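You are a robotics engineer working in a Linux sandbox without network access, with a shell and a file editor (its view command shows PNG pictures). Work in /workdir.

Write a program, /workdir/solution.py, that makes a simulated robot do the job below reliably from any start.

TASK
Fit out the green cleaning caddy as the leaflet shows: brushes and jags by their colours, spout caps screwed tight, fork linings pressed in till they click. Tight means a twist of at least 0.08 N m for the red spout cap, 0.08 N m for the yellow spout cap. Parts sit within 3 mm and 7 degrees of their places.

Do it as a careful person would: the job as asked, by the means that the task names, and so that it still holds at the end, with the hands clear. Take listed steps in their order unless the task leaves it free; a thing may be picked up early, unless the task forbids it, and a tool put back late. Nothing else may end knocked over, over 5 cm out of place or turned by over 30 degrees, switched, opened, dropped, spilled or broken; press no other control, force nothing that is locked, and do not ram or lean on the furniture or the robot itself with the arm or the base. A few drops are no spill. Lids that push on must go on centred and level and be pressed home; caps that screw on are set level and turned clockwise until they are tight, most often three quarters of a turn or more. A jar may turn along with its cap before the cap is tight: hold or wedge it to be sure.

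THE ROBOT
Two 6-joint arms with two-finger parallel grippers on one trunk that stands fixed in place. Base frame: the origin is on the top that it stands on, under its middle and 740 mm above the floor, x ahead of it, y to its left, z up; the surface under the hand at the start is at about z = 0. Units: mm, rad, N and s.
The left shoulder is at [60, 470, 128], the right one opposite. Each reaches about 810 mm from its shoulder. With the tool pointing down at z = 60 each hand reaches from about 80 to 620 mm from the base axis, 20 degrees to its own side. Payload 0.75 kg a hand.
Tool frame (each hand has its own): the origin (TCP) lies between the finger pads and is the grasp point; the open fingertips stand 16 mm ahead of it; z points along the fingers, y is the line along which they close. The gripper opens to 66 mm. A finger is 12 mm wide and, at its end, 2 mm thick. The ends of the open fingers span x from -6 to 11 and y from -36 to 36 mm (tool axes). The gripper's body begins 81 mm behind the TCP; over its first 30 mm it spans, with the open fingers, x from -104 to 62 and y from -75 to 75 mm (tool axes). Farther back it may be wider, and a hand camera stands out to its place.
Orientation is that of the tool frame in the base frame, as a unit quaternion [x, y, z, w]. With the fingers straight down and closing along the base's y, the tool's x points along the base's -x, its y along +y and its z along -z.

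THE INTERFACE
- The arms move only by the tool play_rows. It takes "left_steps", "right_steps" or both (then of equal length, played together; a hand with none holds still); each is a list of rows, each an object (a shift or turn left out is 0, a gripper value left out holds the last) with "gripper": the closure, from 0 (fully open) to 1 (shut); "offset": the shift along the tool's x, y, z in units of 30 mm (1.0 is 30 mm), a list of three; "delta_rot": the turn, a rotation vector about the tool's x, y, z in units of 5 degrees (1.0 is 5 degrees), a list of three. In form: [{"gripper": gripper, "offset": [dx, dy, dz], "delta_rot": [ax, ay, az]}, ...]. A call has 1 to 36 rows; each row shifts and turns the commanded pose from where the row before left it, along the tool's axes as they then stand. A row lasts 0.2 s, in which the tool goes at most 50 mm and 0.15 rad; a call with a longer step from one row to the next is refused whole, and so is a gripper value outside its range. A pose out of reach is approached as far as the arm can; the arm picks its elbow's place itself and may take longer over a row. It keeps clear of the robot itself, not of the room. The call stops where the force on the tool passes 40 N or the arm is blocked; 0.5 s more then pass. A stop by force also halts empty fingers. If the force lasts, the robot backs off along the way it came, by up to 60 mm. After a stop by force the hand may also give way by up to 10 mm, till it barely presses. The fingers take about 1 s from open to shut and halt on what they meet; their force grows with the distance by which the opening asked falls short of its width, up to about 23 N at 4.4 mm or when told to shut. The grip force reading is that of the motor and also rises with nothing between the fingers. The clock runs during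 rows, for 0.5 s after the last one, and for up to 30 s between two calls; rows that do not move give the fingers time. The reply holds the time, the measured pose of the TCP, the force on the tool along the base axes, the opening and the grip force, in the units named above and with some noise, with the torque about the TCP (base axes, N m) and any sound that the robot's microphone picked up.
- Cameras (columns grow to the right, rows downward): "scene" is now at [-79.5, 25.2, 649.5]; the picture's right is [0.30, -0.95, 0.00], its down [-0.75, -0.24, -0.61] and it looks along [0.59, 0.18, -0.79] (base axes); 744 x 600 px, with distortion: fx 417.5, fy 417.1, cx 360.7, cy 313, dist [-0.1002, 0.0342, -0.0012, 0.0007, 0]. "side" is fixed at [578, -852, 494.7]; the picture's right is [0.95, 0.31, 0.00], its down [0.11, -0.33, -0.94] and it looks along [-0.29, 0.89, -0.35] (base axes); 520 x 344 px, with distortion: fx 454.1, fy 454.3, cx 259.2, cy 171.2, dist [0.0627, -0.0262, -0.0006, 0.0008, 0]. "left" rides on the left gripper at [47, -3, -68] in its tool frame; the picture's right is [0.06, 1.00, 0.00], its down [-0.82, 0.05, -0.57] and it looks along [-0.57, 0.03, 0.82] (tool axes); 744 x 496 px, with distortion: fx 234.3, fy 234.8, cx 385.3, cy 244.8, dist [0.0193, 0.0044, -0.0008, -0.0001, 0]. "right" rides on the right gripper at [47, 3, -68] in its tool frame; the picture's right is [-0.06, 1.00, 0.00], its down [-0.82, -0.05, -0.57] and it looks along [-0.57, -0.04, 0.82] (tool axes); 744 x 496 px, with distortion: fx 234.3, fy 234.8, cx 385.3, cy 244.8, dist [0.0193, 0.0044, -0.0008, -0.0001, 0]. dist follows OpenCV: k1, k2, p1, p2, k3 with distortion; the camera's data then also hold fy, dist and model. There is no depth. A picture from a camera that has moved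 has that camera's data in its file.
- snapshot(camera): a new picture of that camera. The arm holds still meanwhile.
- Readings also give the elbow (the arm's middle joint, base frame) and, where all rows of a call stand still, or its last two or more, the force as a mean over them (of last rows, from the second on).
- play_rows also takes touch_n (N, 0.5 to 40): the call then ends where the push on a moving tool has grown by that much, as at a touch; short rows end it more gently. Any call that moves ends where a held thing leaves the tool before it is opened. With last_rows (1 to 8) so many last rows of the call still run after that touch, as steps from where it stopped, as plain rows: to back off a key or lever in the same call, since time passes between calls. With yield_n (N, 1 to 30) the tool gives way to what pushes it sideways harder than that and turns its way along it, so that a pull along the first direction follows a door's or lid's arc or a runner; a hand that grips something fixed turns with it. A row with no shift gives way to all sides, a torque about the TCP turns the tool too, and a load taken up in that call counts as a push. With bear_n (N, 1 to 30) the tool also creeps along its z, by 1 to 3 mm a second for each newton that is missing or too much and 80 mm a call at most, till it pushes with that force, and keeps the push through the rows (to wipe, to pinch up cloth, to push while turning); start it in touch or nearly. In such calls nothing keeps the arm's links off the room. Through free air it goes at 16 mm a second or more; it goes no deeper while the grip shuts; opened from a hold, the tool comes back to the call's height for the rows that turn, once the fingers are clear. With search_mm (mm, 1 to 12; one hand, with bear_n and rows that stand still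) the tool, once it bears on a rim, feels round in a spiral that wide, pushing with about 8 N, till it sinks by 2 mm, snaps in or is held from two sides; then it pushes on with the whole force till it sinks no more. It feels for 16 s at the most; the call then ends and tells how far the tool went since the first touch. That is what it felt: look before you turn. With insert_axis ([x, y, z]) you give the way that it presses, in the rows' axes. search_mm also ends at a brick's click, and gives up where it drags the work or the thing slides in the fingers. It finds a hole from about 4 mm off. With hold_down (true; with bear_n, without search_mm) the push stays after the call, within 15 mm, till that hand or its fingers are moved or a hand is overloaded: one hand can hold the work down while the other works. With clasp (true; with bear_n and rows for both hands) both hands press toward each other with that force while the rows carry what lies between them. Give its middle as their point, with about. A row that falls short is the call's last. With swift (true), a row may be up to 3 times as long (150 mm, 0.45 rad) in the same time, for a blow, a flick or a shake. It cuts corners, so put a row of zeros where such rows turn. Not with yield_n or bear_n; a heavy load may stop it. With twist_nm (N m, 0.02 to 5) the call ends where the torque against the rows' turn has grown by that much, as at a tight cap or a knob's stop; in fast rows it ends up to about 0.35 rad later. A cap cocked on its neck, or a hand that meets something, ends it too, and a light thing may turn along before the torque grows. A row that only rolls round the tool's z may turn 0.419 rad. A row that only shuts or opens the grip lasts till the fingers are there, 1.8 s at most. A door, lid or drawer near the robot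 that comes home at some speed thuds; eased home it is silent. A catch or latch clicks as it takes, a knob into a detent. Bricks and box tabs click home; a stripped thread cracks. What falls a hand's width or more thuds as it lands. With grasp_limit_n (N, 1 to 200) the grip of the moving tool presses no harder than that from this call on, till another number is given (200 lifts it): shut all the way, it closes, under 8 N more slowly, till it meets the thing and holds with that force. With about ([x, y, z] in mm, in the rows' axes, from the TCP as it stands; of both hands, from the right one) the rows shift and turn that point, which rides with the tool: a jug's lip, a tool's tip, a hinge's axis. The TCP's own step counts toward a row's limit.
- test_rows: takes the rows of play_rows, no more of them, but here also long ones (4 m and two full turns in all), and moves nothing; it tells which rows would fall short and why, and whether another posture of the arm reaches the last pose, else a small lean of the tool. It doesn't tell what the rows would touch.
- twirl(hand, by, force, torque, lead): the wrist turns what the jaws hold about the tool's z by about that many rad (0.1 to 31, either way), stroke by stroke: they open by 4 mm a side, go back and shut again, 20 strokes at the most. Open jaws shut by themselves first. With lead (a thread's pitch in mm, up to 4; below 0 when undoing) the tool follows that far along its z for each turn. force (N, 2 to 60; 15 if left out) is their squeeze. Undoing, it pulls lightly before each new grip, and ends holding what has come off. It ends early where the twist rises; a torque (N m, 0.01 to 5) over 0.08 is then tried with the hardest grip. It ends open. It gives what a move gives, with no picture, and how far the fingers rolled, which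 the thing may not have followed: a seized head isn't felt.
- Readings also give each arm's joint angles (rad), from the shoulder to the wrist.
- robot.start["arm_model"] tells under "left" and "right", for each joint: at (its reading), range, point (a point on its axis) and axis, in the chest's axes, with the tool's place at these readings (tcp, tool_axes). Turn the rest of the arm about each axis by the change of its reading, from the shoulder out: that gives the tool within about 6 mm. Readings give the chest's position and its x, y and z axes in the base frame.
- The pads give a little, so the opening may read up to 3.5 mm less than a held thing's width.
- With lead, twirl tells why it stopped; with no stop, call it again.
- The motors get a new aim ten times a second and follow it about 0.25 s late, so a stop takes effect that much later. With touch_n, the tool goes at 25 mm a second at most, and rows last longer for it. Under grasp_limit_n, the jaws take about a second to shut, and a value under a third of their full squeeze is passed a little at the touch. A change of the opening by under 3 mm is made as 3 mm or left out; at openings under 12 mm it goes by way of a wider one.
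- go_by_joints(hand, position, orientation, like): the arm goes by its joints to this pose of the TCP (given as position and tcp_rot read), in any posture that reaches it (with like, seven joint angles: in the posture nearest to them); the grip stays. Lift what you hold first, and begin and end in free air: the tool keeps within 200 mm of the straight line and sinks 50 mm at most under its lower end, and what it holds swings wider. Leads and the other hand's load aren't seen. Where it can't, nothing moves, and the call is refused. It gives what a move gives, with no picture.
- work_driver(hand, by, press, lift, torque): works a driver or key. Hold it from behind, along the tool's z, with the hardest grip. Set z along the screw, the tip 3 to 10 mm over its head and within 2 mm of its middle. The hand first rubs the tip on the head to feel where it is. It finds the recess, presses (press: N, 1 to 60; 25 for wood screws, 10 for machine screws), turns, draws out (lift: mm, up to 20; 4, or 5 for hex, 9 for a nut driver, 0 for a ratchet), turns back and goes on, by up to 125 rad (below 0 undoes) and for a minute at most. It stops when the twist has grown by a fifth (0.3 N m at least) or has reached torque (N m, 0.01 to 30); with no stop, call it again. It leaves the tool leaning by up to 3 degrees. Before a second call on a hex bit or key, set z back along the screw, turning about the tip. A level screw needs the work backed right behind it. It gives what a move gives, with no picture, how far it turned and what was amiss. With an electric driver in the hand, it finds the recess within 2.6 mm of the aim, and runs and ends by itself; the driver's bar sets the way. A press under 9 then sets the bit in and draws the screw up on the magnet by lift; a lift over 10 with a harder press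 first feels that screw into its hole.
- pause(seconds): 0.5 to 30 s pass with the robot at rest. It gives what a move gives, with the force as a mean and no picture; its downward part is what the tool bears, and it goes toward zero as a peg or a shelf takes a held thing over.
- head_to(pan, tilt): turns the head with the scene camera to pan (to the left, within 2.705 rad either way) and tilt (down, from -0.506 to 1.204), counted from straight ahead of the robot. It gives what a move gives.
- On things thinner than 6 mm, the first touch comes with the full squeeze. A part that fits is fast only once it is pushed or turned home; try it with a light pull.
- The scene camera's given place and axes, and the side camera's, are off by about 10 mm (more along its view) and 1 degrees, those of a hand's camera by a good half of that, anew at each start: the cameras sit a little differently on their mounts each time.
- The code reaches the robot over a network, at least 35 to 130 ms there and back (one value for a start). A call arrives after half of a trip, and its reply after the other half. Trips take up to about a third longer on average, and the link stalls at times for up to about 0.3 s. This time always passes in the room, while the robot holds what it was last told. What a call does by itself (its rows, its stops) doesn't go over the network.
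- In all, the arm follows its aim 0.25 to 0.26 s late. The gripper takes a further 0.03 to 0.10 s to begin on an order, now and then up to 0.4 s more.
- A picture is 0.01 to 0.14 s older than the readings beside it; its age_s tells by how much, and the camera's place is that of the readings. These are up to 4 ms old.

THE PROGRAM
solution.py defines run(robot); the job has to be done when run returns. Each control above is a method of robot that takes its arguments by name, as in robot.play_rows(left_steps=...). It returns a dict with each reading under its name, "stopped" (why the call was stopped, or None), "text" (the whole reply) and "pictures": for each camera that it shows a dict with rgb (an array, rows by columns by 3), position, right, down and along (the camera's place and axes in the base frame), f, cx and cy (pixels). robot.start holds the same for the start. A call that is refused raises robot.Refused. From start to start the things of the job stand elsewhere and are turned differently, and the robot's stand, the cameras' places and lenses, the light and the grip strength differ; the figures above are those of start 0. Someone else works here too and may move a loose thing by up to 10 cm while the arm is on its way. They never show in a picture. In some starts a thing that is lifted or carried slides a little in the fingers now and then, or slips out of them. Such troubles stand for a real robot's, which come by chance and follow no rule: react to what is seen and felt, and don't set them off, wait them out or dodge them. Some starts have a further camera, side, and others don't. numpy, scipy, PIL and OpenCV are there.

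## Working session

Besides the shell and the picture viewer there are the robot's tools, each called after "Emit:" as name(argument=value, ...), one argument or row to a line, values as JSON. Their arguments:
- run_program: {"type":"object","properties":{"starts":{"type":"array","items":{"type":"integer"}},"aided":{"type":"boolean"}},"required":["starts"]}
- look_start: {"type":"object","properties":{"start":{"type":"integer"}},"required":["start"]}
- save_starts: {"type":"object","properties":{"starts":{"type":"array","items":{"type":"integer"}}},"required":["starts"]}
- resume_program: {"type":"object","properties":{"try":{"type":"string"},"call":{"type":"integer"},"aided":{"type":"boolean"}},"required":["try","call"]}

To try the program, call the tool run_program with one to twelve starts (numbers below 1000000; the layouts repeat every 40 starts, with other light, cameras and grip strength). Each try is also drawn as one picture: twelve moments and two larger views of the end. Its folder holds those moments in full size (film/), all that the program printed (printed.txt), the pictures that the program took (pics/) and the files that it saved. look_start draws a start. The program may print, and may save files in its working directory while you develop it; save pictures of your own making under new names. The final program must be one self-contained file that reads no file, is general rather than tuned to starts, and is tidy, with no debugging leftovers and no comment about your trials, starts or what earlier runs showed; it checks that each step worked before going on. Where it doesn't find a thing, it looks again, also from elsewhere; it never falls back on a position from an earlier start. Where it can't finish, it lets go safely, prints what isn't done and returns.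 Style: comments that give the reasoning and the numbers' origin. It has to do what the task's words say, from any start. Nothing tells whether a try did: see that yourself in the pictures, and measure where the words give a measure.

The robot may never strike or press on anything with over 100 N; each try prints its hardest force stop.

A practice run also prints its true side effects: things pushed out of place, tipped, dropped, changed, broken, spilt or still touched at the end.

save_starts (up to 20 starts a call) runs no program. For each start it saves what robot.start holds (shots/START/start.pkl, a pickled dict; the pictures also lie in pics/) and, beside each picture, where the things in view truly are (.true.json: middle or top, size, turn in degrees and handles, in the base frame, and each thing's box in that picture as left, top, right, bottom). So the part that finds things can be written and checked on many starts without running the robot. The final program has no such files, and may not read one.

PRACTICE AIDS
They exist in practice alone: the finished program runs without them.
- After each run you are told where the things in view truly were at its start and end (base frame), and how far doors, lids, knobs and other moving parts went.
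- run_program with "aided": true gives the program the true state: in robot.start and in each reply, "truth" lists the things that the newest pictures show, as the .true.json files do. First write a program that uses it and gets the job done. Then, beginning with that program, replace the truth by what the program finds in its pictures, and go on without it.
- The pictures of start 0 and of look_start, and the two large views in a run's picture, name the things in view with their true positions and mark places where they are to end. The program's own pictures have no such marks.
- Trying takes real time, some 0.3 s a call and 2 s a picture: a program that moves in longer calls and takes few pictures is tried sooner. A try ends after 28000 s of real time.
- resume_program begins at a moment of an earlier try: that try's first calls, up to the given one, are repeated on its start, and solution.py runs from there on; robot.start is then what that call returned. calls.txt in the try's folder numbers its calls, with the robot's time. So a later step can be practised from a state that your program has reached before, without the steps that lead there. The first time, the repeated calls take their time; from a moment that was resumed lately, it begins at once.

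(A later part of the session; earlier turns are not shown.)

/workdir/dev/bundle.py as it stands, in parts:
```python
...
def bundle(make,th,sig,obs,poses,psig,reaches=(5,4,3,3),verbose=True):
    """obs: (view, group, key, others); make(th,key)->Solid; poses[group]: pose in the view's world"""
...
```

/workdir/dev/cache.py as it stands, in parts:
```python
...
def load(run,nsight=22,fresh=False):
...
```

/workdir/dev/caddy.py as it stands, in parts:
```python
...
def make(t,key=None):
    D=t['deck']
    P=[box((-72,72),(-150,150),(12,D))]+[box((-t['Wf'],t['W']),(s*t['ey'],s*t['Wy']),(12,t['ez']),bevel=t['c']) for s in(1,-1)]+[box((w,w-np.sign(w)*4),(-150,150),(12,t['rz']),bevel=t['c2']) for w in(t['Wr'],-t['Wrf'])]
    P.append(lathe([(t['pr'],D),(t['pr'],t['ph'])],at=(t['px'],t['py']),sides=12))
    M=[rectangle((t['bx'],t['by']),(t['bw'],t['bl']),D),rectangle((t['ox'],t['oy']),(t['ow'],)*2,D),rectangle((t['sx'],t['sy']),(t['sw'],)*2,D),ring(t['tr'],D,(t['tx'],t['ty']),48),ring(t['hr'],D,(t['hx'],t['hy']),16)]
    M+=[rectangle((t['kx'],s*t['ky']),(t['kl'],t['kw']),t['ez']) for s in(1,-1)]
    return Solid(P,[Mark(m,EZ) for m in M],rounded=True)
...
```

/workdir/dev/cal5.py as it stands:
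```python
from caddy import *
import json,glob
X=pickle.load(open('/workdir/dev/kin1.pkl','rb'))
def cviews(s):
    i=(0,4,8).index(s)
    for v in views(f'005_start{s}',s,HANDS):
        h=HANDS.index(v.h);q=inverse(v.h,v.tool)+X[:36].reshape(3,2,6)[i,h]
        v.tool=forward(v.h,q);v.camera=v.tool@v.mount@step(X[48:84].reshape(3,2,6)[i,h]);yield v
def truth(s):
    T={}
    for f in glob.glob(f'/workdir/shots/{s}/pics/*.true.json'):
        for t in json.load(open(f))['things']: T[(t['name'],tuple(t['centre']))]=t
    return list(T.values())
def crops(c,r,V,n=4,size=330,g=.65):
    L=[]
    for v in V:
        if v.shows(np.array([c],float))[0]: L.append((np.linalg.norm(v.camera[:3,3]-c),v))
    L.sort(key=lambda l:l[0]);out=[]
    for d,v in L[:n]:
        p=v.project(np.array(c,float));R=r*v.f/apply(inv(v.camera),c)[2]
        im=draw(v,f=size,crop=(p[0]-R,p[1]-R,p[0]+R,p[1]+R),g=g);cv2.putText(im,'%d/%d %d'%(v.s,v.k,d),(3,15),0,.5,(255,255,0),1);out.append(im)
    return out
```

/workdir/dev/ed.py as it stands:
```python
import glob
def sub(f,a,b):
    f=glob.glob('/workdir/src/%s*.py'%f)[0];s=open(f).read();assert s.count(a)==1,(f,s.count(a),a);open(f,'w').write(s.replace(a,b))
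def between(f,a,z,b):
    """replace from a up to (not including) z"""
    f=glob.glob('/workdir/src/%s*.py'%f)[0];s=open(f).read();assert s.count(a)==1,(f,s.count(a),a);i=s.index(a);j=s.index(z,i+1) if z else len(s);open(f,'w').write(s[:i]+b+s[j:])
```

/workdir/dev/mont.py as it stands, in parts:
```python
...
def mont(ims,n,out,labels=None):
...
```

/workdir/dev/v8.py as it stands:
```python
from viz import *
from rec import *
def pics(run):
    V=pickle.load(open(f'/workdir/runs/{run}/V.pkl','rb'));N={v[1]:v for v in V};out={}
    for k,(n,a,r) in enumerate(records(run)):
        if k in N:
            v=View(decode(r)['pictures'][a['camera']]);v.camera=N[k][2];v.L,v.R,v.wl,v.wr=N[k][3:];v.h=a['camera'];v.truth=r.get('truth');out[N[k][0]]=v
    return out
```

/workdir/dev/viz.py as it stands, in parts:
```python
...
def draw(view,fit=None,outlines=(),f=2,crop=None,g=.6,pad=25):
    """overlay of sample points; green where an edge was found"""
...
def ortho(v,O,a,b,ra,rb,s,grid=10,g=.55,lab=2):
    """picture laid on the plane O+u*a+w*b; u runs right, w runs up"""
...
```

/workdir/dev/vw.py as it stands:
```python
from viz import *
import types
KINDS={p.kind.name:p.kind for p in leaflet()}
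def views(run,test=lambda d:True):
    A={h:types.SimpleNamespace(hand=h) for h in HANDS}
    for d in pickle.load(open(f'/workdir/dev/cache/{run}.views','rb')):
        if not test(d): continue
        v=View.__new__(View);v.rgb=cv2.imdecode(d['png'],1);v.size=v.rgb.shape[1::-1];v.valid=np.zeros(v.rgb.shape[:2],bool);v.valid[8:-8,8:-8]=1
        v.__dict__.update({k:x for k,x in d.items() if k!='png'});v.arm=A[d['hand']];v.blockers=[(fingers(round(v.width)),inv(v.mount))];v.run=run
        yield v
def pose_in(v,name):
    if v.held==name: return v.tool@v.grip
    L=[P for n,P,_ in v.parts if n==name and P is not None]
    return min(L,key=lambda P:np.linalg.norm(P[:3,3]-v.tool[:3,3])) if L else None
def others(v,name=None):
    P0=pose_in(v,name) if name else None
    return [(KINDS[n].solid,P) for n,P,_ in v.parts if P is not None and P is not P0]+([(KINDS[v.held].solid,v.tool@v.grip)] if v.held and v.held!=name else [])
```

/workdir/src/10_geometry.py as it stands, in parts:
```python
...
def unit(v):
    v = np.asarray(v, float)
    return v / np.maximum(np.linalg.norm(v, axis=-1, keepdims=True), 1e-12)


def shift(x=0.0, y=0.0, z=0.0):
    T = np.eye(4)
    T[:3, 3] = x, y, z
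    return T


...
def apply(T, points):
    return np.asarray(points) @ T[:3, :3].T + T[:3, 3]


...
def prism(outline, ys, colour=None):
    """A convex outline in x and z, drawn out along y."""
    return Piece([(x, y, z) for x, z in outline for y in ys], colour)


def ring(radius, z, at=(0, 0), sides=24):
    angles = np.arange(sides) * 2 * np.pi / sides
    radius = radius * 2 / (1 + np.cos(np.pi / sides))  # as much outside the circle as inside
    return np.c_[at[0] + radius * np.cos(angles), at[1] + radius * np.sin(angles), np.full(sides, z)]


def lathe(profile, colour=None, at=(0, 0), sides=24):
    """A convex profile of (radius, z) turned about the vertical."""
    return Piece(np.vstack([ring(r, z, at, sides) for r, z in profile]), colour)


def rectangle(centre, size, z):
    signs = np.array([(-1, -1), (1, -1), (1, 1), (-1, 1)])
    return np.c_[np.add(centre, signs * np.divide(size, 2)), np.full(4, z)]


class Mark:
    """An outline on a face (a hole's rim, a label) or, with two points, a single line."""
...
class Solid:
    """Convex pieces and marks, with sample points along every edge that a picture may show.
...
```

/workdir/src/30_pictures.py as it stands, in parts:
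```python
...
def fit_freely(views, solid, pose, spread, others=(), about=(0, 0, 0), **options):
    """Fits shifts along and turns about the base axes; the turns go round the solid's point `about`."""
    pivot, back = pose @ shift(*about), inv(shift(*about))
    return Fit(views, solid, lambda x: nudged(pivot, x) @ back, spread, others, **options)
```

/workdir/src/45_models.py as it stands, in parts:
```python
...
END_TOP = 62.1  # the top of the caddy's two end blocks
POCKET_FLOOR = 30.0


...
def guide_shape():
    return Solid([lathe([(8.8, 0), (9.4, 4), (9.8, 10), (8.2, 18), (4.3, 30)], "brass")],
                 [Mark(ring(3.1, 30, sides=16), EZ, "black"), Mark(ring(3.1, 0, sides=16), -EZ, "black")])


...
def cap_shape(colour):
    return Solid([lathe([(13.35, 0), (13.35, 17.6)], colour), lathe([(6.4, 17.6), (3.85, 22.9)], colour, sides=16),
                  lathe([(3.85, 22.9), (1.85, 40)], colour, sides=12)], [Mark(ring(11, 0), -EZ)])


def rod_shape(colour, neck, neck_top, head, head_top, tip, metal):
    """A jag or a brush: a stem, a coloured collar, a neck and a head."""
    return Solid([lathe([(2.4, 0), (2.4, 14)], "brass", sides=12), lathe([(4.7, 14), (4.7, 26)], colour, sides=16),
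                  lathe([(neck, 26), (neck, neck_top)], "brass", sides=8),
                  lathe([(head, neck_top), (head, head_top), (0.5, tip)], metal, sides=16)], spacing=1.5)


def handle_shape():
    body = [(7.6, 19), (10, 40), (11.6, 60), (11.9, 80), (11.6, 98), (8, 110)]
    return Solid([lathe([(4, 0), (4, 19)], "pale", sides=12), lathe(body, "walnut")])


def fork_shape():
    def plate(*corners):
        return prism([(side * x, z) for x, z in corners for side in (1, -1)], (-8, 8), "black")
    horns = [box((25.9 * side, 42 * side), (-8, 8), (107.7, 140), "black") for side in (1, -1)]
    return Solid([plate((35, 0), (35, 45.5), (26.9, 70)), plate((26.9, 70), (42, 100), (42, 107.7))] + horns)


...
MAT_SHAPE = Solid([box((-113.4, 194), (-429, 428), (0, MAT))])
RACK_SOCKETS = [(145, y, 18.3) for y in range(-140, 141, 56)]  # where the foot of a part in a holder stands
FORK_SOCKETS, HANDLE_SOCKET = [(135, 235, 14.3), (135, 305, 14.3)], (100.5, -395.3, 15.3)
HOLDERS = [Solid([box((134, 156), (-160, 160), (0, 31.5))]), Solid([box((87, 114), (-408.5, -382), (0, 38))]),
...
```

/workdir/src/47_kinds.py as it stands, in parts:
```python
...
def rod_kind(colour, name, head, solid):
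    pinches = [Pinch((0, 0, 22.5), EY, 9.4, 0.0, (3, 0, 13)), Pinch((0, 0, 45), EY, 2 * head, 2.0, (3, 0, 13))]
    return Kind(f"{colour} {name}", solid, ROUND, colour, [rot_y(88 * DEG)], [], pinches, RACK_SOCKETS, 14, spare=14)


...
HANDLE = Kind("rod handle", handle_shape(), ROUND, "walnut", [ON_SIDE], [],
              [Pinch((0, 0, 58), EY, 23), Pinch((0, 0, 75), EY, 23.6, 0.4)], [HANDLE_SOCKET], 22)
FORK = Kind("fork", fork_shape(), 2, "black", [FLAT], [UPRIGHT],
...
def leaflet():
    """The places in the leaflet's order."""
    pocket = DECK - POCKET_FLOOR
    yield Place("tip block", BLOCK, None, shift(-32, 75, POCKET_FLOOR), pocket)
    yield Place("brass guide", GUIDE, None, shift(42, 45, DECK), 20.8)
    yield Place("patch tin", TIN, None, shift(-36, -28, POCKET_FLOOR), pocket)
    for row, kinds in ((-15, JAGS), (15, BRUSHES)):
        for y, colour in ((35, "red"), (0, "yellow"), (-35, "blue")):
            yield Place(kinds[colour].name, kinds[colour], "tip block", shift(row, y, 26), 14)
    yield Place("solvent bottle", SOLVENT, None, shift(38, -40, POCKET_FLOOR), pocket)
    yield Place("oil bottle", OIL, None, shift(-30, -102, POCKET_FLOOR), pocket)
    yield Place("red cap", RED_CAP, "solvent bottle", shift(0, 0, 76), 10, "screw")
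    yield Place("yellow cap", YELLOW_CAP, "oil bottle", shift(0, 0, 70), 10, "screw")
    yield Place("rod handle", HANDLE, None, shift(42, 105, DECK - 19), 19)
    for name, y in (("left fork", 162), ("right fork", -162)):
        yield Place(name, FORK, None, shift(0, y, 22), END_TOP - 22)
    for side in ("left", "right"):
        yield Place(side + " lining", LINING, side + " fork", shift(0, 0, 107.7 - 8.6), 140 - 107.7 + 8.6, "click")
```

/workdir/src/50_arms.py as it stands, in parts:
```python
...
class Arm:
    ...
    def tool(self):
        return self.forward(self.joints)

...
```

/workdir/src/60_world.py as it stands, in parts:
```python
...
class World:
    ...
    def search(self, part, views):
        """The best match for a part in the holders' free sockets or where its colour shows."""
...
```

View /workdir/pics/a.png

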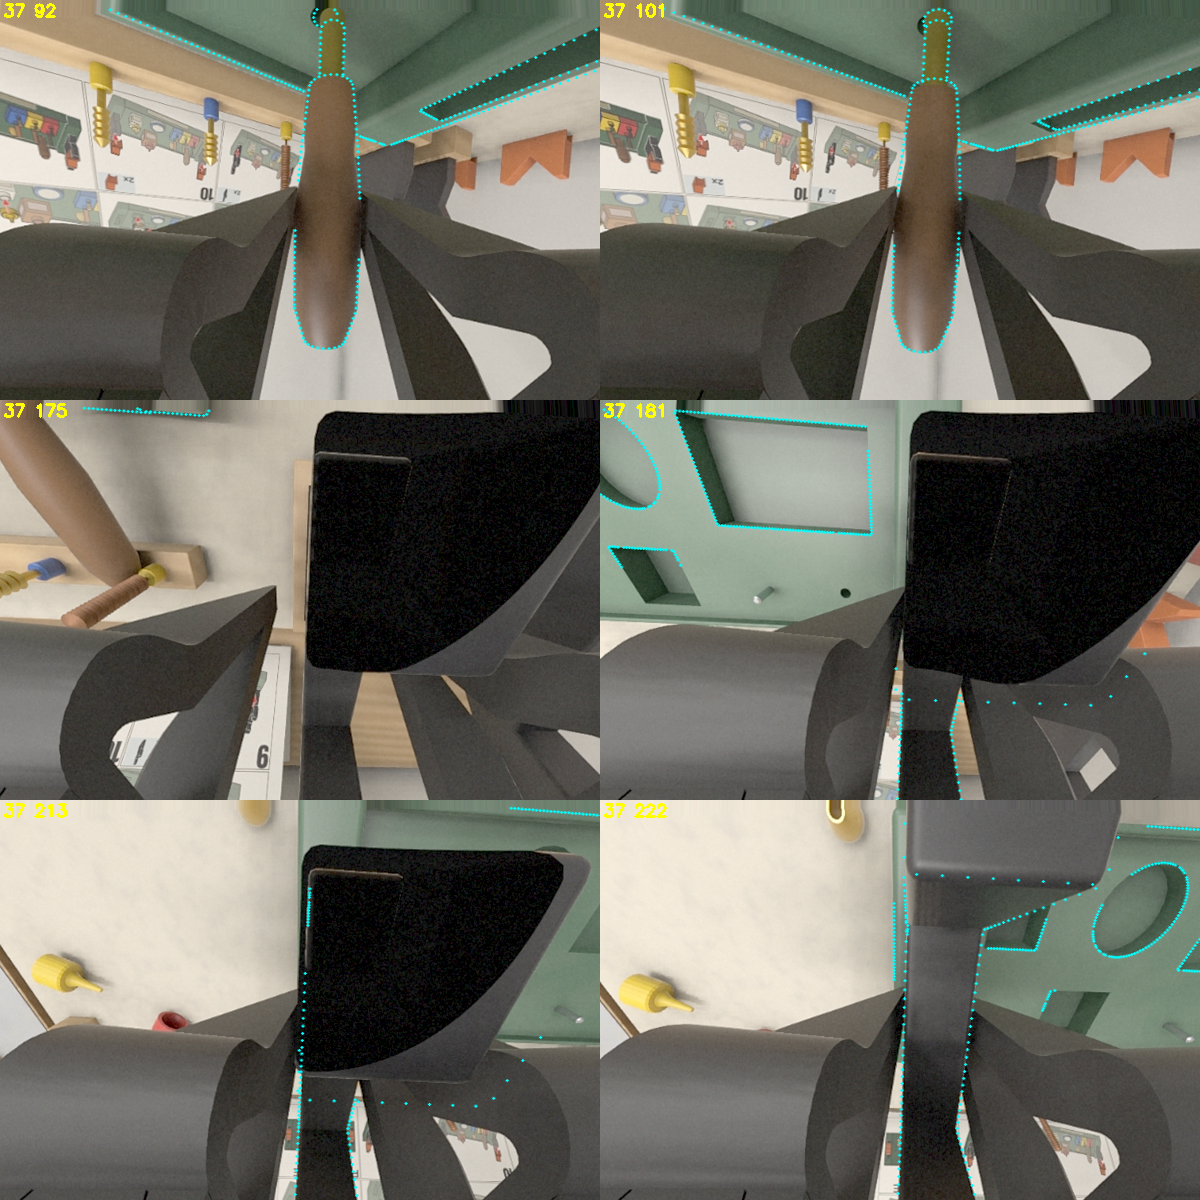

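```bash
cd /workdir/dev && cat > g3.py <<'E'
"""side views of a round part laid on the plane through its axis"""
from vw import *
ims=[];L=[]
name=sys.argv[1];K=KINDS[name];C=[];s=float(sys.argv[2]);N=int(sys.argv[3])
for run in '0 4 9 5 15 20 31 32 37'.split():
    for v in views('012_start'+run,lambda d:name in d['about'] or d['held']==name):
        P=pose_in(v,name)
        if P is None: continue
        c=apply(P,K.solid.centre);side=abs(unit(v.eye-c)@P[:3,2]);C.append((side+np.linalg.norm(v.eye-c)/600,v,P))
top=K.solid.corners[:,2].max();r=K.solid.corners[:,0].max()
for sc,v,P in sorted(C,key=lambda c:c[0])[:N]:
    fit=fit_freely([v],K.solid,P,(1,1,1,.02,.02,.02),others(v,name)+[(CADDY,v.caddy)]);P=fit.pose
    a=unit(np.cross(P[:3,2],v.eye-P[:3,3]));im=ortho(v,P[:3,3],a,P[:3,2],(-r-5,r+5),(-6,top+6),s,grid=5,lab=2)
    for p in K.solid.pieces:
        for x,y,z in p.corners:
            rr=np.hypot(x,y)
            for sg in(1,-1): cv2.circle(im,(int((sg*rr+r+5)*s),int((top+6-z)*s)),2,(255,0,255),-1)
    ims.append(im);L.append('%s %d %.0f'%(v.run[9:],v.k,np.degrees(np.arcsin(unit(v.eye-apply(P,K.solid.centre))@P[:3,2]))))
mont(ims,N,'a',L)
E
python3 g3.py "rod handle" 6 5; cp ../pics/a.png ../pics/b.png; python3 g3.py "brass guide" 8 5;  python3 - <<'E'
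import cv2,numpy as np
a,b=cv2.imread('/workdir/pics/a.png'),cv2.imread('/workdir/pics/b.png');W=max(a.shape[1],b.shape[1])
cv2.imwrite('/workdir/pics/a.png',np.vstack([np.pad(i,((0,0),(0,W-i.shape[1]),(0,0))) for i in(b,a)]))
E
```

```text
(no output)
```

View /workdir/pics/a.png

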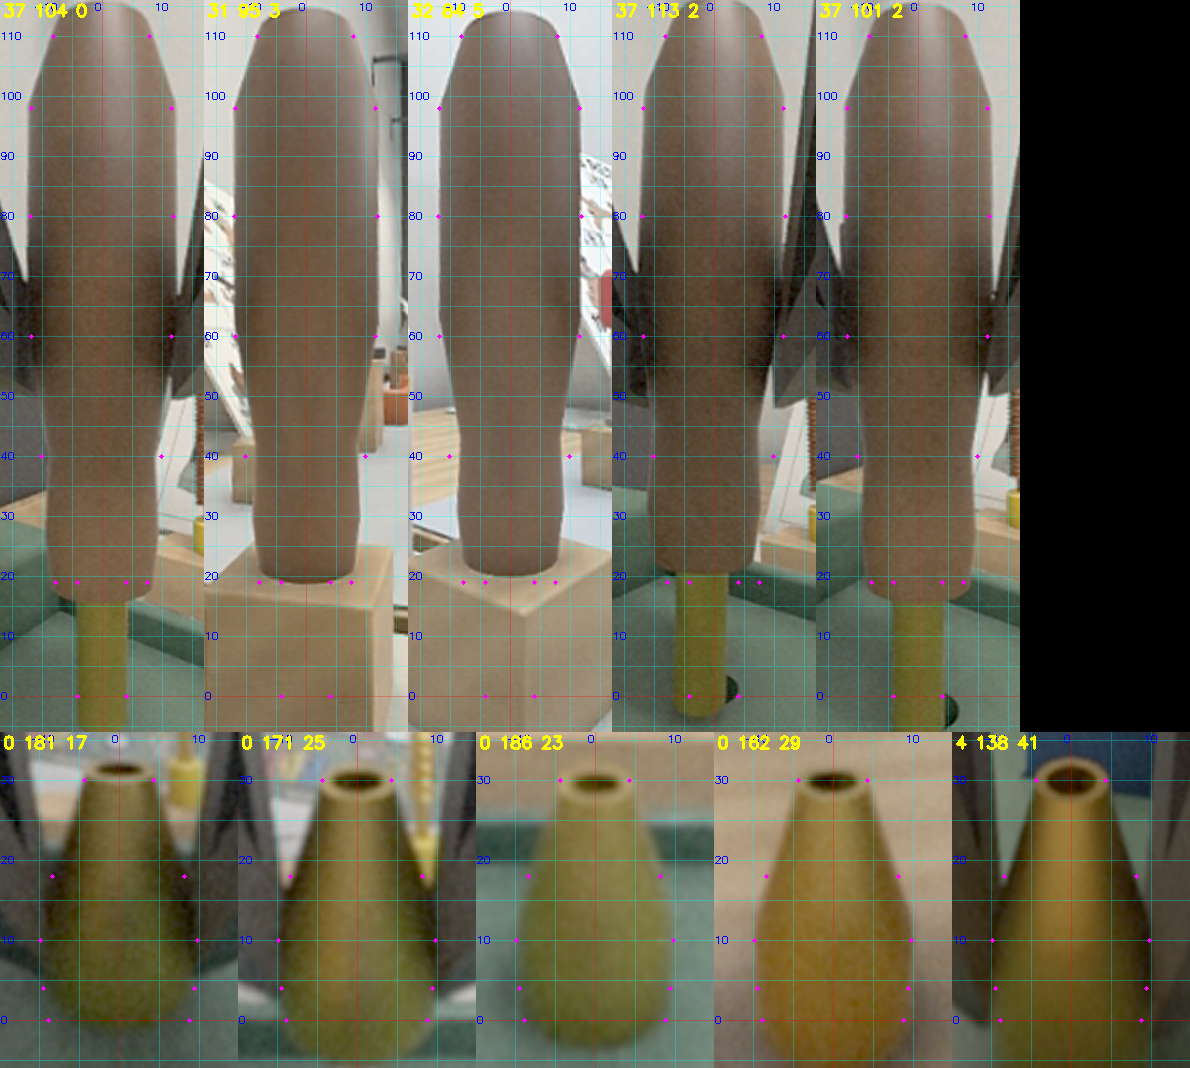

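```bash
cd /workdir/dev && python3 - <<'E'
import json,glob,collections
S=collections.defaultdict(collections.Counter)
for f in glob.glob('/workdir/shots/*/pics/*.true.json'):
    for t in json.load(open(f))['things']:
        S[t['name']][(tuple(t['size']),t.get('tilt'),t['centre'][2])]+=1
for n,c in S.items(): print(n,c.most_common(3))
E
cat shapes3.py; sed -n 1,45p shapes.py
```

```text
caddy fork [(((16.0, 84.0, 140.0), 0, 85.0), 320)]
three colour tip block [(((105.0, 56.0, 40.0), 0, 32.0), 136), (((105.0, 56.0, 40.0), 10, 29.0), 8), (((105.0, 56.0, 40.0), 10, 28.0), 8)]
red bore brush [(((10.0, 10.0, 75.0), 0, 56.0), 160)]
yellow bore brush [(((10.0, 10.0, 75.0), 0, 56.0), 160)]
blue bore brush [(((10.0, 10.0, 75.0), 0, 56.0), 160)]
red patch jag [(((10.0, 10.0, 57.0), 0, 47.0), 160)]
yellow patch jag [(((10.0, 10.0, 57.0), 0, 47.0), 160)]
blue patch jag [(((10.0, 10.0, 57.0), 0, 47.0), 160)]
square solvent bottle [(((44.0, 44.0, 86.0), 0, 55.0), 92), (((44.0, 44.0, 86.0), 90, 22.0), 44), (((44.0, 44.0, 86.0), 0, 43.0), 16)]
square oil bottle [(((34.0, 34.0, 80.0), 0, 52.0), 108), (((34.0, 34.0, 80.0), 0, 40.0), 32), (((34.0, 34.0, 80.0), 90, 17.0), 20)]
patch tin [(((50.0, 50.0, 30.0), 0, 27.0), 64), (((50.0, 50.0, 30.0), 0, 15.0), 36), (((50.0, 50.0, 30.0), 16, 21.0), 20)]
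wooden rod handle [(((24.0, 24.0, 110.0), 0, 71.0), 160)]
brass rod guide [(((20.0, 20.0, 30.0), 0, 27.0), 124), (((20.0, 20.0, 30.0), 0, 15.0), 28), (((20.0, 20.0, 30.0), 102, 8.0), 4)]
orange fork lining [(((25.0, 50.0, 43.0), 90, 25.0), 212), (((25.0, 50.0, 43.0), 0, 34.0), 92), (((25.0, 50.0, 43.0), 72, 23.0), 4)]
red spout cap [(((27.0, 27.0, 40.0), 90, 26.0), 8)]
from shapes import *
def fix(t,key=None):
    P=[box((t['mx0'],t['mx1']),(t['my0'],t['my1']),(0,12)),box((t['rx0'],t['rx1']),(t['ry0'],t['ry1']),(12,t['rz'])),box((410-t['hw'],410+t['hw']),(-205-t['hw'],-205+t['hw']),(12,t['hz']))]
    P+=[box((445-t['fx'],445+t['fx']),(y-t['fy'],y+t['fy']),(12,t['fz'])) for y in(425,495)]
    a,b,c,d=(t['lx0'],t['ly0'],t['lz0']),(t['lx0'],t['ly1'],t['lz0']),(t['lx1'],t['ly1'],t['lz1']),(t['lx1'],t['ly0'],t['lz1'])
    return Solid(P,[Mark([a,b,c,d],(-1,0,1))],spacing=5)
th=dict(mx0=195,mx1=508,my0=-242,my1=617,rx0=446,rx1=464,ry0=28,ry1=352,rz=32,hw=11,hz=36,fx=42,fy=15,fz=36,lx0=512,lx1=690,lz0=2,lz1=230,ly0=-20,ly1=400)
obs=[];poses=[]
for s in V:
    sh=shift(0,50*(s==8),0)
    for v in V[s]: obs.append((v,len(poses),0,[(CADDY,sh@shift(311,187,0))]));poses.append(sh)
    d=pickle.load(open(f'/workdir/shots/{s}/start.pkl','rb'))
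    for c in('scene','side'):
        v=View(d['pictures'][c]);C=sh@shift(311,187,0);p=locate_roughly(v,CADDY,C,3*DEG,.3*DEG,2);f=fit_freely(v,CADDY,p,[8,8,8,.01,.01,.01],reaches=(4,3,2));v.camera=C@inv(f.pose)@v.camera
        v.s=s;v.k=c;obs.append((v,len(poses),0,[(CADDY,C)]));poses.append(sh)
t,P,sup=bundle(fix,th,{'*':5,'lx1':30,'lz1':30,'ly0':20,'ly1':20},obs,poses,[.7,.7,.7,.0005,.0005,.001],reaches=(14,10,8,5,4,3))
ix=[i for i,o in enumerate(obs) if o[0].s==0 and o[0].k in('scene','side',37,38,39,12)]
mont([draw(obs[i][0],Fit([(obs[i][0],fix(t))],lambda x:P[i],[1],reaches=(3,)),f=1) for i in ix],2,'a')
from cal5 import *
from v8 import pics
def sq(h,zs,c,b):
    return box((-h,h),(-h,h),zs,c,bevel=b)
def bottle(t,key=None):
    h=t['h'];P=[box((-h,h),(-h,h),(0,t['sh']),None,t['b']),lathe([(t['nr'],t['sh']-1),(t['nr'],t['top'])])]
    M=[Mark(ring(t['ir'],t['top']),EZ)]
    for k in range(4):
        R=rot_z(k*np.pi/2);w=t['lw']
        for z0,z1 in((t['l1'],t['l2']),): M.append(Mark(apply(R,[(h,-w,z0),(h,w,z0),(h,w,z1),(h,-w,z1)]),R[:3,0]))
        if 'l0' in t:
            for a,b in(((-w,t['l0']),(w,t['l0'])),((-w,t['l0']),(-w,t['l1'])),((w,t['l0']),(w,t['l1']))): M.append(Mark(apply(R,[(h,*a),(h,*b)]),R[:3,0]))
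    return Solid(P,M,rounded=True)
def tin(t,key=None):
    return Solid([lathe([(t['r0'],0),(t['r0'],t['z1'])],sides=36),lathe([(t['r1'],t['z1']),(t['r1'],t['z2'])],sides=36)],[Mark(ring(t['r2'],t['z2'],sides=36),EZ)])
def guide(t,key=None):
    return Solid([lathe([(t['r0'],0),(t['r1'],4),(t['r2'],10),(t['r3'],18),(t['r4'],t['top'])])],[Mark(ring(t['ir'],t['top'],sides=16),EZ),Mark(ring(t['ir'],0,sides=16),-EZ)])
def block(t,key=None):
    w=t['w'];H=t['H'];L=t['L'];s=t['s']
    P=[box((-w,w),(-L,L),(0,H))];M=[Mark(ring(t['hr'],H,(x*t['hx'],y*t['hy']),12),EZ) for x in(1,-1) for y in(-1,0,1)]
    for y in(s,-s): M+=[Mark([(-w,y,H),(w,y,H)],EZ)]+[Mark([(x*w,y,0),(x*w,y,H)],x*EX) for x in(1,-1)]
    return Solid(P,M)
def lining(t,key=None):
    w,T,g,H=t['w'],t['T'],t['g'],t['H'];P=[]
    for s in(1,-1):
        P.append(prism([(0,t['gz']),(s*w,t['gz']),(s*w,H),(s*t['vx'],H),(0,t['vz'])],(-T,T)));P.append(box((-w,w),(s*g,s*T),(0,t['gz'])))
    return Solid(P)
def cap(t,key=None):
    return Solid([lathe([(t['r'],0),(t['r'],t['h'])]),lathe([(t['r1'],t['h']),(t['r2'],t['z2'])],sides=16),lathe([(t['r2'],t['z2']),(t['r3'],t['top'])],sides=12)],[Mark(ring(t['ir'],0),-EZ)])
def fork(t,key=None):
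    T=t['T'];y=(-T,T)
    sym=lambda *p:[(s*x,z) for x,z in p for s in(1,-1)]
    P=[prism(sym((t['x0'],0),(t['x0'],t['z1']),(t['x2'],t['z2'])),y),prism(sym((t['x2'],t['z2']),(t['x3'],t['z3']),(t['x3'],t['z4'])),y)]
    P+=[box((s*t['xi'],s*t['x3']),y,(t['z4'],t['top'])) for s in(1,-1)]
    return Solid(P)
def handle(t,key=None):
    return Solid([lathe([(t['sr'],0),(t['sr'],t['z0'])],sides=12),lathe([(t['r0'],t['z0']),(t['r1'],40),(t['r2'],60),(t['r3'],80),(t['r4'],98),(t['r5'],110)])])
def rod(t,key):
    P=[lathe([(t['sr'],0),(t['sr'],t['z0'])],sides=12),lathe([(t['cr'],t['z0']),(t['cr'],t['z1'])],sides=16)]
    k,c=key;r=t[k+c]
    if k=='b': P+=[lathe([(t['wr'],t['z1']),(t['wr'],t['bz'])],sides=8),lathe([(r,t['bz']),(r,73.5),(.5,75)],sides=16)]
    else: P+=[lathe([(t['nr'],t['z1']),(t['nr'],t['jz'])],sides=12),lathe([(r,t['jz']),(r,53),(.5,57)],sides=16)]
    return Solid(P,spacing=1.5)
def rests(S,ups,z,c,n):
    for up in ups:
```

```bash
cd /workdir/dev && cat bundle.py && cat > g4.py <<'E'
from vw import *
from bundle import bundle
def handle(t,key=None):
    return Solid([lathe([(t['sr'],0),(t['sr'],t['z0'])],sides=12),lathe([(t['r0'],t['z0']),(t['r1'],t['z1']),(t['r2'],t['z2'])]),lathe([(t['r2'],t['z2']),(12,t['z3']),(t['r4'],t['z4']),(t['r5'],110)])])
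def guide(t,key=None):
    return Solid([lathe([(t['r0'],0),(t['r1'],t['z1']),(t['r2'],t['z2']),(t['r4'],30)])],[Mark(ring(t['ir'],30,sides=16),EZ),Mark(ring(t['ir'],0,sides=16),-EZ)])
def rod(t,key=None):
    P=[lathe([(t['sr'],0),(t['sr'],t['z0'])],sides=12),lathe([(t['cr'],t['z0']),(t['cr'],t['z1'])],sides=16)]
    return Solid(P+key.pieces[2:],spacing=1.5)
def cap(t,key=None):
    return Solid([lathe([(t['r'],0),(t['r'],t['h'])]),lathe([(t['r1'],t['h']),(t['r2'],t['z2'])],sides=16),lathe([(t['r2'],t['z2']),(t['r3'],40)],sides=12)],[Mark(ring(t['ir'],0),-EZ)])
def fork(t,key=None):
    T=t['T'];y=(-T,T);sym=lambda *p:[(s*x,z) for x,z in p for s in(1,-1)]
    P=[prism(sym((t['x0'],0),(t['x0'],t['z1']),(t['x2'],t['z2'])),y),prism(sym((t['x2'],t['z2']),(42,t['z3']),(42,t['z4'])),y)]
    return Solid(P+[box((s*t['xi'],s*42),y,(t['z4'],140)) for s in(1,-1)])
M={'handle':(handle,dict(sr=4,z0=20,r0=8,r1=8.8,z1=31,r2=8.5,z2=43,z3=63,r4=11.8,z4=98,r5=8)),
 'guide':(guide,dict(r0=9,r1=10,z1=8,r2=9.5,z2=13,r4=5,ir=3.1)),
 'cap':(cap,dict(r=13.35,h=17.6,r1=6.4,r2=3.85,z2=22.9,r3=1.85,ir=11)),
 'jag|brush':(rod,dict(sr=2.4,z0=14,cr=4.7,z1=26))}
pat=sys.argv[1];make,th=M[pat];obs=[];poses=[]
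for run in '0 4 9 5 15 20 31 32 37'.split():
    for v in views('012_start'+run):
        for name in set(v.about+[v.held]):
            if not name or not re.search(pat,name): continue
            P=pose_in(v,name)
            if P is None or np.linalg.norm(P[:3,3]-v.eye)>170: continue
            O=others(v,name)+[(s,v.caddy) for s in[CADDY]+HOLDERS];key=KINDS[name].solid if 'jag' in pat else 0
            fit=fit_freely([v],make(th,key),P,(2,2,2,.05,.05,.05),O,about=KINDS[name].solid.centre,reaches=(10,7,5,3))
            if fit.support>.55 and fit.count>40: obs.append((v,len(poses),key,O));poses.append(fit.pose)
print(len(obs))
t,P,sup=bundle(make,th,{'*':1.0,'z1':3,'z2':3,'z3':3,'z4':3},obs,poses,[.7,.7,.7,.03,.03,.03],reaches=(6,5,4,3,3))
ix=np.argsort([np.linalg.norm(P[i][:3,3]-o[0].eye) for i,o in enumerate(obs)])[:10]
mont([draw(obs[i][0],Fit([obs[i][0]],make(t,obs[i][2]),lambda x:P[i],[1],obs[i][3],reaches=(3,)),f=240,crop='auto',pad=8) for i in ix],5,'a')
E
for k in guide cap 'jag|brush' handle; do python3 g4.py $k | tail -3; done
```

```text
from viz import *
from scipy.spatial import cKDTree
def bundle(make,th,sig,obs,poses,psig,reaches=(5,4,3,3),verbose=True):
    """obs: (view, group, key, others); make(th,key)->Solid; poses[group]: pose in the view's world"""
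    names=list(th); t0=np.array([th[n] for n in names],float); t=t0.copy(); ts=np.array([sig.get(n,sig.get('*',3)) for n in names])
    G=len(poses); X=np.zeros((G,6)); nt=len(t); N=nt+6*G
    pr=np.r_[ts,np.array(psig if np.ndim(psig)>1 else [psig]*G).ravel()]**-2.
    for reach in reaches:
        S={}
        for key in set(o[2] for o in obs):
            s=make(dict(zip(names,t)),key); D=[]
            for i in range(nt):
                tt=t.copy();tt[i]+=.002
                p=make(dict(zip(names,tt)),key).points
                d,j=cKDTree(p).query(s.points); D.append(np.where(d[:,None]<.02,(p[j]-s.points)/.002,0))
            S[key]=s,np.array(D).reshape(nt,-1,3)
        rows=[]
        for view,g,key,others in obs:
            s,D=S[key]; P=poses[g]@step(X[g]); o=Outline(view,s,P,others)
            if len(o.uv)<6: continue
            o.scan(reach+1); off,w=o.peaks(); m0=o.misses(P); J=np.zeros((len(m0),nt+6))
            for i in range(nt): J[:,i]=(((view.project(apply(P,o.points+.01*D[i][o.index]))-o.uv)*o.across).sum(1)-m0)/.01
            for i in range(6):
                d=np.zeros(6);d[i]=1e-2 if i<3 else 1e-4
                J[:,nt+i]=(o.misses(poses[g]@step(X[g]+d))-m0)/d[i]
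            rows.append((g,J,m0,off,w))
        dx=np.zeros(N)
        for sc in np.geomspace(reach*.7,max(.6,reach*.2),4):
            H=np.diag(pr); b=-pr*(np.r_[t-t0,X.ravel()]+dx); rs=[];sup=[]
            for g,J,m0,off,w in rows:
                ix=np.r_[:nt,nt+6*g:nt+6*g+6]; now=m0+J@dx[ix]
                l=w*np.exp(-.5*((off-now[:,None])/sc)**2); c=l.argmax(1); r=np.arange(len(c)); W=l[r,c]*4; e=off[r,c]-now
                H[np.ix_(ix,ix)]+=J.T@(J*W[:,None]); b[ix]+=J.T@(W*e); rs.append(e[W>.5]); sup.append(np.mean(W>.8))
            dx+=np.linalg.solve(H,b)
        t+=dx[:nt]; X+=dx[nt:].reshape(G,6)
    sd=np.sqrt(np.diag(np.linalg.inv(H)))
    if verbose:
        print('rms %.2f'%np.sqrt(np.mean(np.concatenate(rs)**2)),'support',np.percentile(sup,[0,25,50,100]))
        print(' '.join(f'{n}={v:.2f}({s:.2f})' for n,v,s in zip(names,t,sd)))
    return dict(zip(names,t)),[p@step(x) for p,x in zip(poses,X)],np.array(sup)
22
16
18
17Traceback (most recent call last):
  File "/workdir/dev/g4.py", line 31, in <module>
    t,P,sup=bundle(make,th,{'*':1.0,'z1':3,'z2':3,'z3':3,'z4':3},obs,poses,[.7,.7,.7,.03,.03,.03],reaches=(6,5,4,3,3))
            ~~~~~~^^^^^^^^^^^^^^^^^^^^^^^^^^^^^^^^^^^^^^^^^^^^^^^^^^^^^^^^^^^^^^^^^^^^^^^^^^^^^^^^^^^^^^^^^^^^^^^^^^^^
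  File "/workdir/dev/bundle.py", line 14, in bundle
    p=make(dict(zip(names,tt)),key).points
      ^^^^^^^^^^^^^^^^^^^^^^^^^^^^^^^^^^^^
AttributeError: 'Solid' object has no attribute 'points'
Traceback (most recent call last):
  File "/workdir/dev/g4.py", line 31, in <module>
    t,P,sup=bundle(make,th,{'*':1.0,'z1':3,'z2':3,'z3':3,'z4':3},obs,poses,[.7,.7,.7,.03,.03,.03],reaches=(6,5,4,3,3))
            ~~~~~~^^^^^^^^^^^^^^^^^^^^^^^^^^^^^^^^^^^^^^^^^^^^^^^^^^^^^^^^^^^^^^^^^^^^^^^^^^^^^^^^^^^^^^^^^^^^^^^^^^^^
  File "/workdir/dev/bundle.py", line 14, in bundle
    p=make(dict(zip(names,tt)),key).points
      ^^^^^^^^^^^^^^^^^^^^^^^^^^^^^^^^^^^^
AttributeError: 'Solid' object has no attribute 'points'
Traceback (most recent call last):
  File "/workdir/dev/g4.py", line 31, in <module>
    t,P,sup=bundle(make,th,{'*':1.0,'z1':3,'z2':3,'z3':3,'z4':3},obs,poses,[.7,.7,.7,.03,.03,.03],reaches=(6,5,4,3,3))
            ~~~~~~^^^^^^^^^^^^^^^^^^^^^^^^^^^^^^^^^^^^^^^^^^^^^^^^^^^^^^^^^^^^^^^^^^^^^^^^^^^^^^^^^^^^^^^^^^^^^^^^^^^^
  File "/workdir/dev/bundle.py", line 14, in bundle
    p=make(dict(zip(names,tt)),key).points
      ^^^^^^^^^^^^^^^^^^^^^^^^^^^^^^^^^^^^
AttributeError: 'Solid' object has no attribute 'points'
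Traceback (most recent call last):
  File "/workdir/dev/g4.py", line 31, in <module>
    t,P,sup=bundle(make,th,{'*':1.0,'z1':3,'z2':3,'z3':3,'z4':3},obs,poses,[.7,.7,.7,.03,.03,.03],reaches=(6,5,4,3,3))
            ~~~~~~^^^^^^^^^^^^^^^^^^^^^^^^^^^^^^^^^^^^^^^^^^^^^^^^^^^^^^^^^^^^^^^^^^^^^^^^^^^^^^^^^^^^^^^^^^^^^^^^^^^^
  File "/workdir/dev/bundle.py", line 14, in bundle
    p=make(dict(zip(names,tt)),key).points
      ^^^^^^^^^^^^^^^^^^^^^^^^^^^^^^^^^^^^
AttributeError: 'Solid' object has no attribute 'points'
```

```bash
cd /workdir/dev && sed -i 's/key)\.points/key).edges.points/; s/query(s\.points)/query(s.edges.points)/; s/(p\[j\]-s\.points)/(p[j]-s.edges.points)/; s/o=Outline(view,s,P,others)/o=Outline(view,s,P,others);o.index=cKDTree(s.edges.points).query(o.points)[1] if len(o.points) else []/' bundle.py && for k in guide cap 'jag|brush' handle; do python3 g4.py $k 2>&1| tail -2; cp ../pics/a.png "../pics/s_${k:0:3}.png"; done; python3 - <<'E'
import cv2,numpy as np
cv2.imwrite('/workdir/pics/a.png',np.vstack([cv2.imread(f'/workdir/pics/s_{k}.png')[:240] for k in('gui','cap','jag','han')]))
E
```

```text
rms 0.39 support [0.66 0.86 0.92 1.  ]
r0=8.85(0.07) r1=9.43(0.12) z1=4.10(1.34) r2=9.85(0.04) z2=11.85(0.17) r4=4.55(0.02) ir=3.13(0.02)
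rms 0.41 support [0.81 0.87 0.93 0.96]
r=13.44(0.02) h=17.41(0.03) r1=7.06(0.08) r2=3.88(0.04) z2=22.96(0.17) r3=1.95(0.02) ir=12.94(0.14)
rms 0.49 support [0.6  0.83 0.86 1.  ]
sr=2.29(0.06) z0=14.08(0.15) cr=4.41(0.02) z1=25.59(0.09)
rms 0.30 support [0.94 0.97 0.98 1.  ]
sr=3.88(0.02) z0=21.00(0.10) r0=7.87(0.04) r1=8.92(0.03) z1=29.61(0.30) r2=8.38(0.03) z2=41.14(0.20) z3=62.21(0.23) r4=11.96(0.03) z4=97.06(0.12) r5=8.01(0.04)
```

View /workdir/pics/a.png

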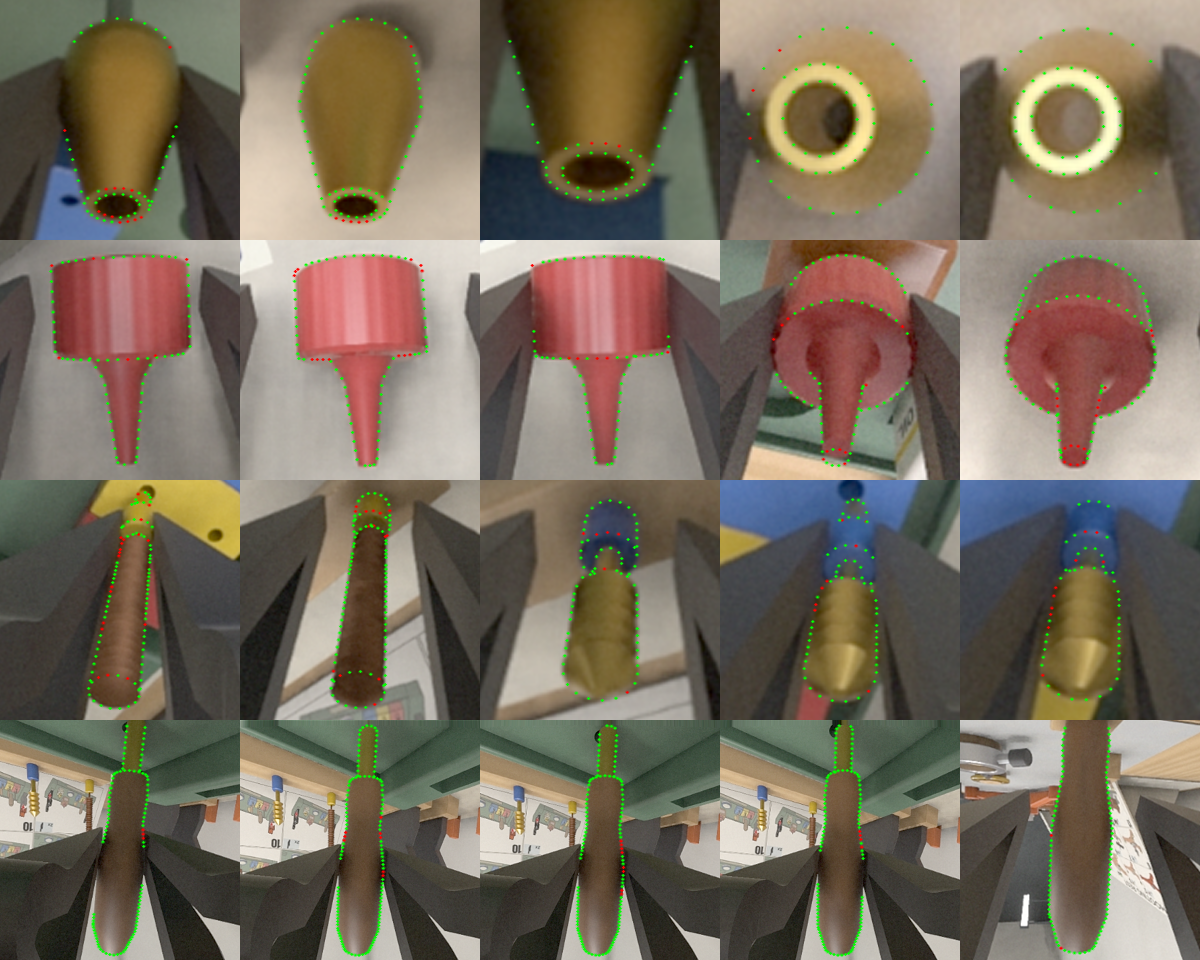

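```bash
cd /workdir/dev && python3 - <<'E'
from ed import *
sub('45','lathe([(8.8, 0), (9.4, 4), (9.8, 10), (8.2, 18), (4.3, 30)], "brass")','lathe([(8.85, 0), (9.45, 4), (9.85, 11.9), (4.55, 30)], "brass")')
sub('45','''lathe([(13.35, 0), (13.35, 17.6)], colour), lathe([(6.4, 17.6), (3.85, 22.9)], colour, sides=16),
                  lathe([(3.85, 22.9), (1.85, 40)], colour, sides=12)]''','''lathe([(13.45, 0), (13.45, 17.4)], colour), lathe([(7, 17.4), (3.9, 23)], colour, sides=16),
                  lathe([(3.9, 23), (1.95, 40)], colour, sides=12)]''')
sub('45','''lathe([(2.4, 0), (2.4, 14)], "brass", sides=12), lathe([(4.7, 14), (4.7, 26)], colour, sides=16),
                  lathe([(neck, 26),''','''lathe([(2.3, 0), (2.3, 14)], "brass", sides=12), lathe([(4.5, 14), (4.5, 25.7)], colour, sides=16),
                  lathe([(neck, 25.7),''')
between('45','    body = [(7.6, 19)','\n\ndef fork_shape','''    return Solid([lathe([(3.9, 0), (3.9, 21.2)], "brass", sides=12), lathe([(7.9, 21.2), (8.9, 29.6), (8.4, 41)], "walnut"),
                  lathe([(8.4, 41), (12, 62), (12, 97), (8, 110)], "walnut")])
''')
sub('45','POCKET_FLOOR = 30.0\n','')
sub('45','[(135, 235, 14.3), (135, 305, 14.3)], (100.5, -395.3, 15.3)','[(135, 235, 15), (135, 305, 15)], (100, -395, 16)')
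sub('45','(145, y, 18.3)','(145, y, 18.5)')
sub('47','[Pinch((0, 0, 58), EY, 23), Pinch((0, 0, 75), EY, 23.6, 0.4)]','[Pinch((0, 0, 69), EY, 24), Pinch((0, 0, 85), EY, 24, 0.6)]')
sub('47','Pinch((0, 0, 22.5), EY, 9.4, 0.0, (3, 0, 13))','Pinch((0, 0, 21.5), EY, 9.0, 0.0, (3, 0, 12))')
between('47','    pocket = DECK - POCKET_FLOOR',None,'''    yield Place("tip block", BLOCK, None, shift(-32, 75, DECK - 20), 20)
    yield Place("brass guide", GUIDE, None, shift(42, 45, DECK), 20.8)
    yield Place("patch tin", TIN, None, shift(-36, -28, DECK - 14), 14)
    for row, kinds in ((-15, JAGS), (15, BRUSHES)):
        for y, colour in ((35, "red"), (0, "yellow"), (-35, "blue")):
            yield Place(kinds[colour].name, kinds[colour], "tip block", shift(row, y, 26.2), 13.8)
    yield Place("solvent bottle", SOLVENT, None, shift(38, -40, DECK - 24), 24)
    yield Place("oil bottle", OIL, None, shift(-30, -102, DECK - 24), 24)
    yield Place("red cap", RED_CAP, "solvent bottle", shift(0, 0, 76), 10, "screw")
    yield Place("yellow cap", YELLOW_CAP, "oil bottle", shift(0, 0, 70), 10, "screw")
    yield Place("rod handle", HANDLE, None, shift(42, 105, DECK - 22), 22)
    for name, y in (("left fork", 162), ("right fork", -162)):
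        yield Place(name, FORK, None, shift(0, y, END_TOP - 42), 42)
    for side in ("left", "right"):
        yield Place(side + " lining", LINING, side + " fork", shift(0, 0, 100), 40, "click")
''')
E
cat > g5.py <<'E'
from vw import *
from bundle import bundle
def caddy(t,key=None):
    D=42;E=t['E']
    pieces = [box((-72, 72), (-150, 150), (MAT, D)), lathe([(t['pr'], D), (t['pr'], t['ph'])], None, (t['px'], t['py']), 12)]
    marks = [rectangle((t['bx'], t['by']), (t['bw'], t['bl']), D), rectangle((t['ox'], t['oy']), (t['ow'],)*2, D),
             rectangle((t['sx'], t['sy']), (t['sw'],)*2, D), ring(t['tr'], D, (t['tx'], t['ty']), 48), ring(t['hr'], D, (t['hx'], t['hy']), 16)]
    for side in (1, -1):
        pieces.append(box((-t['ex'], t['ex']), (t['ey0'] * side, t['ey1'] * side), (MAT, E), "green", bevel=t['bev']))
        pieces.append(box((t['rx0'] * side, t['rx1'] * side), (-150, 150), (MAT, t['rz']), "green"))
        marks.append(rectangle((0, t['fy'] * side), (t['fl'], t['fw']), E))
    return Solid(pieces, [Mark(points, EZ) for points in marks], rounded=True)
th=dict(E=62.1,pr=2.6,ph=62.8,px=42,py=45,bx=-32,by=75,bw=57.2,bl=106.2,ox=-30,oy=-102,ow=35.2,sx=38,sy=-40,sw=45.2,tr=25.6,tx=-36,ty=-28,hr=4.4,hx=42,hy=105,ex=74.6,ey0=145.3,ey1=178.5,bev=2.35,rx0=70.7,rx1=74.7,rz=48.6,fy=162,fl=70.8,fw=16.8)
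Fit.SIZE_SLACK=.001
obs=[];poses=[]
for run in '0 4 9 5 15 20 31 32 37'.split():
    n=0
    for v in views('012_start'+run):
        O=others(v);fit=fit_freely([v],CADDY,v.caddy,[1.2]*3+[.4*DEG]*3,O,apply(inv(v.caddy),v.tool[:3,3]),reaches=(7,5,4,3))
        if fit.support>.75 and fit.count>300 and n<14: obs.append((v,len(poses),0,O));poses.append(fit.pose);n+=1
print(len(obs))
t,P,sup=bundle(caddy,th,{'*':.5,'bx':.01,'by':.01,'sx':.01,'sy':.01},obs,poses,[1.5,1.5,1.5,.01,.01,.01],reaches=(5,4,3,3))
ix=np.argsort(sup)[:4]
mont([draw(obs[i][0],Fit([obs[i][0]],caddy(t),lambda x:P[i],[1],obs[i][3],reaches=(3,)),f=1,crop=(72,0,672,330)) for i in ix],2,'a')
E
python3 g5.py
```

```text
83
rms 0.31 support [0.79 0.87 0.93 1.  ]
E=62.09(0.02) pr=2.70(0.02) ph=62.54(0.08) px=42.00(0.03) py=45.19(0.03) bx=-32.00(0.01) by=75.02(0.01) bw=57.20(0.02) bl=106.32(0.03) ox=-30.03(0.02) oy=-102.05(0.02) ow=35.26(0.02) sx=37.99(0.01) sy=-39.99(0.01) sw=45.19(0.02) tr=25.57(0.01) tx=-36.00(0.01) ty=-28.02(0.02) hr=4.32(0.02) hx=41.95(0.03) hy=104.96(0.04) ex=74.53(0.02) ey0=145.19(0.03) ey1=178.60(0.03) bev=2.50(0.02) rx0=71.75(0.02) rx1=74.89(0.02) rz=48.87(0.02) fy=162.03(0.03) fl=70.70(0.04) fw=16.89(0.01)
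```

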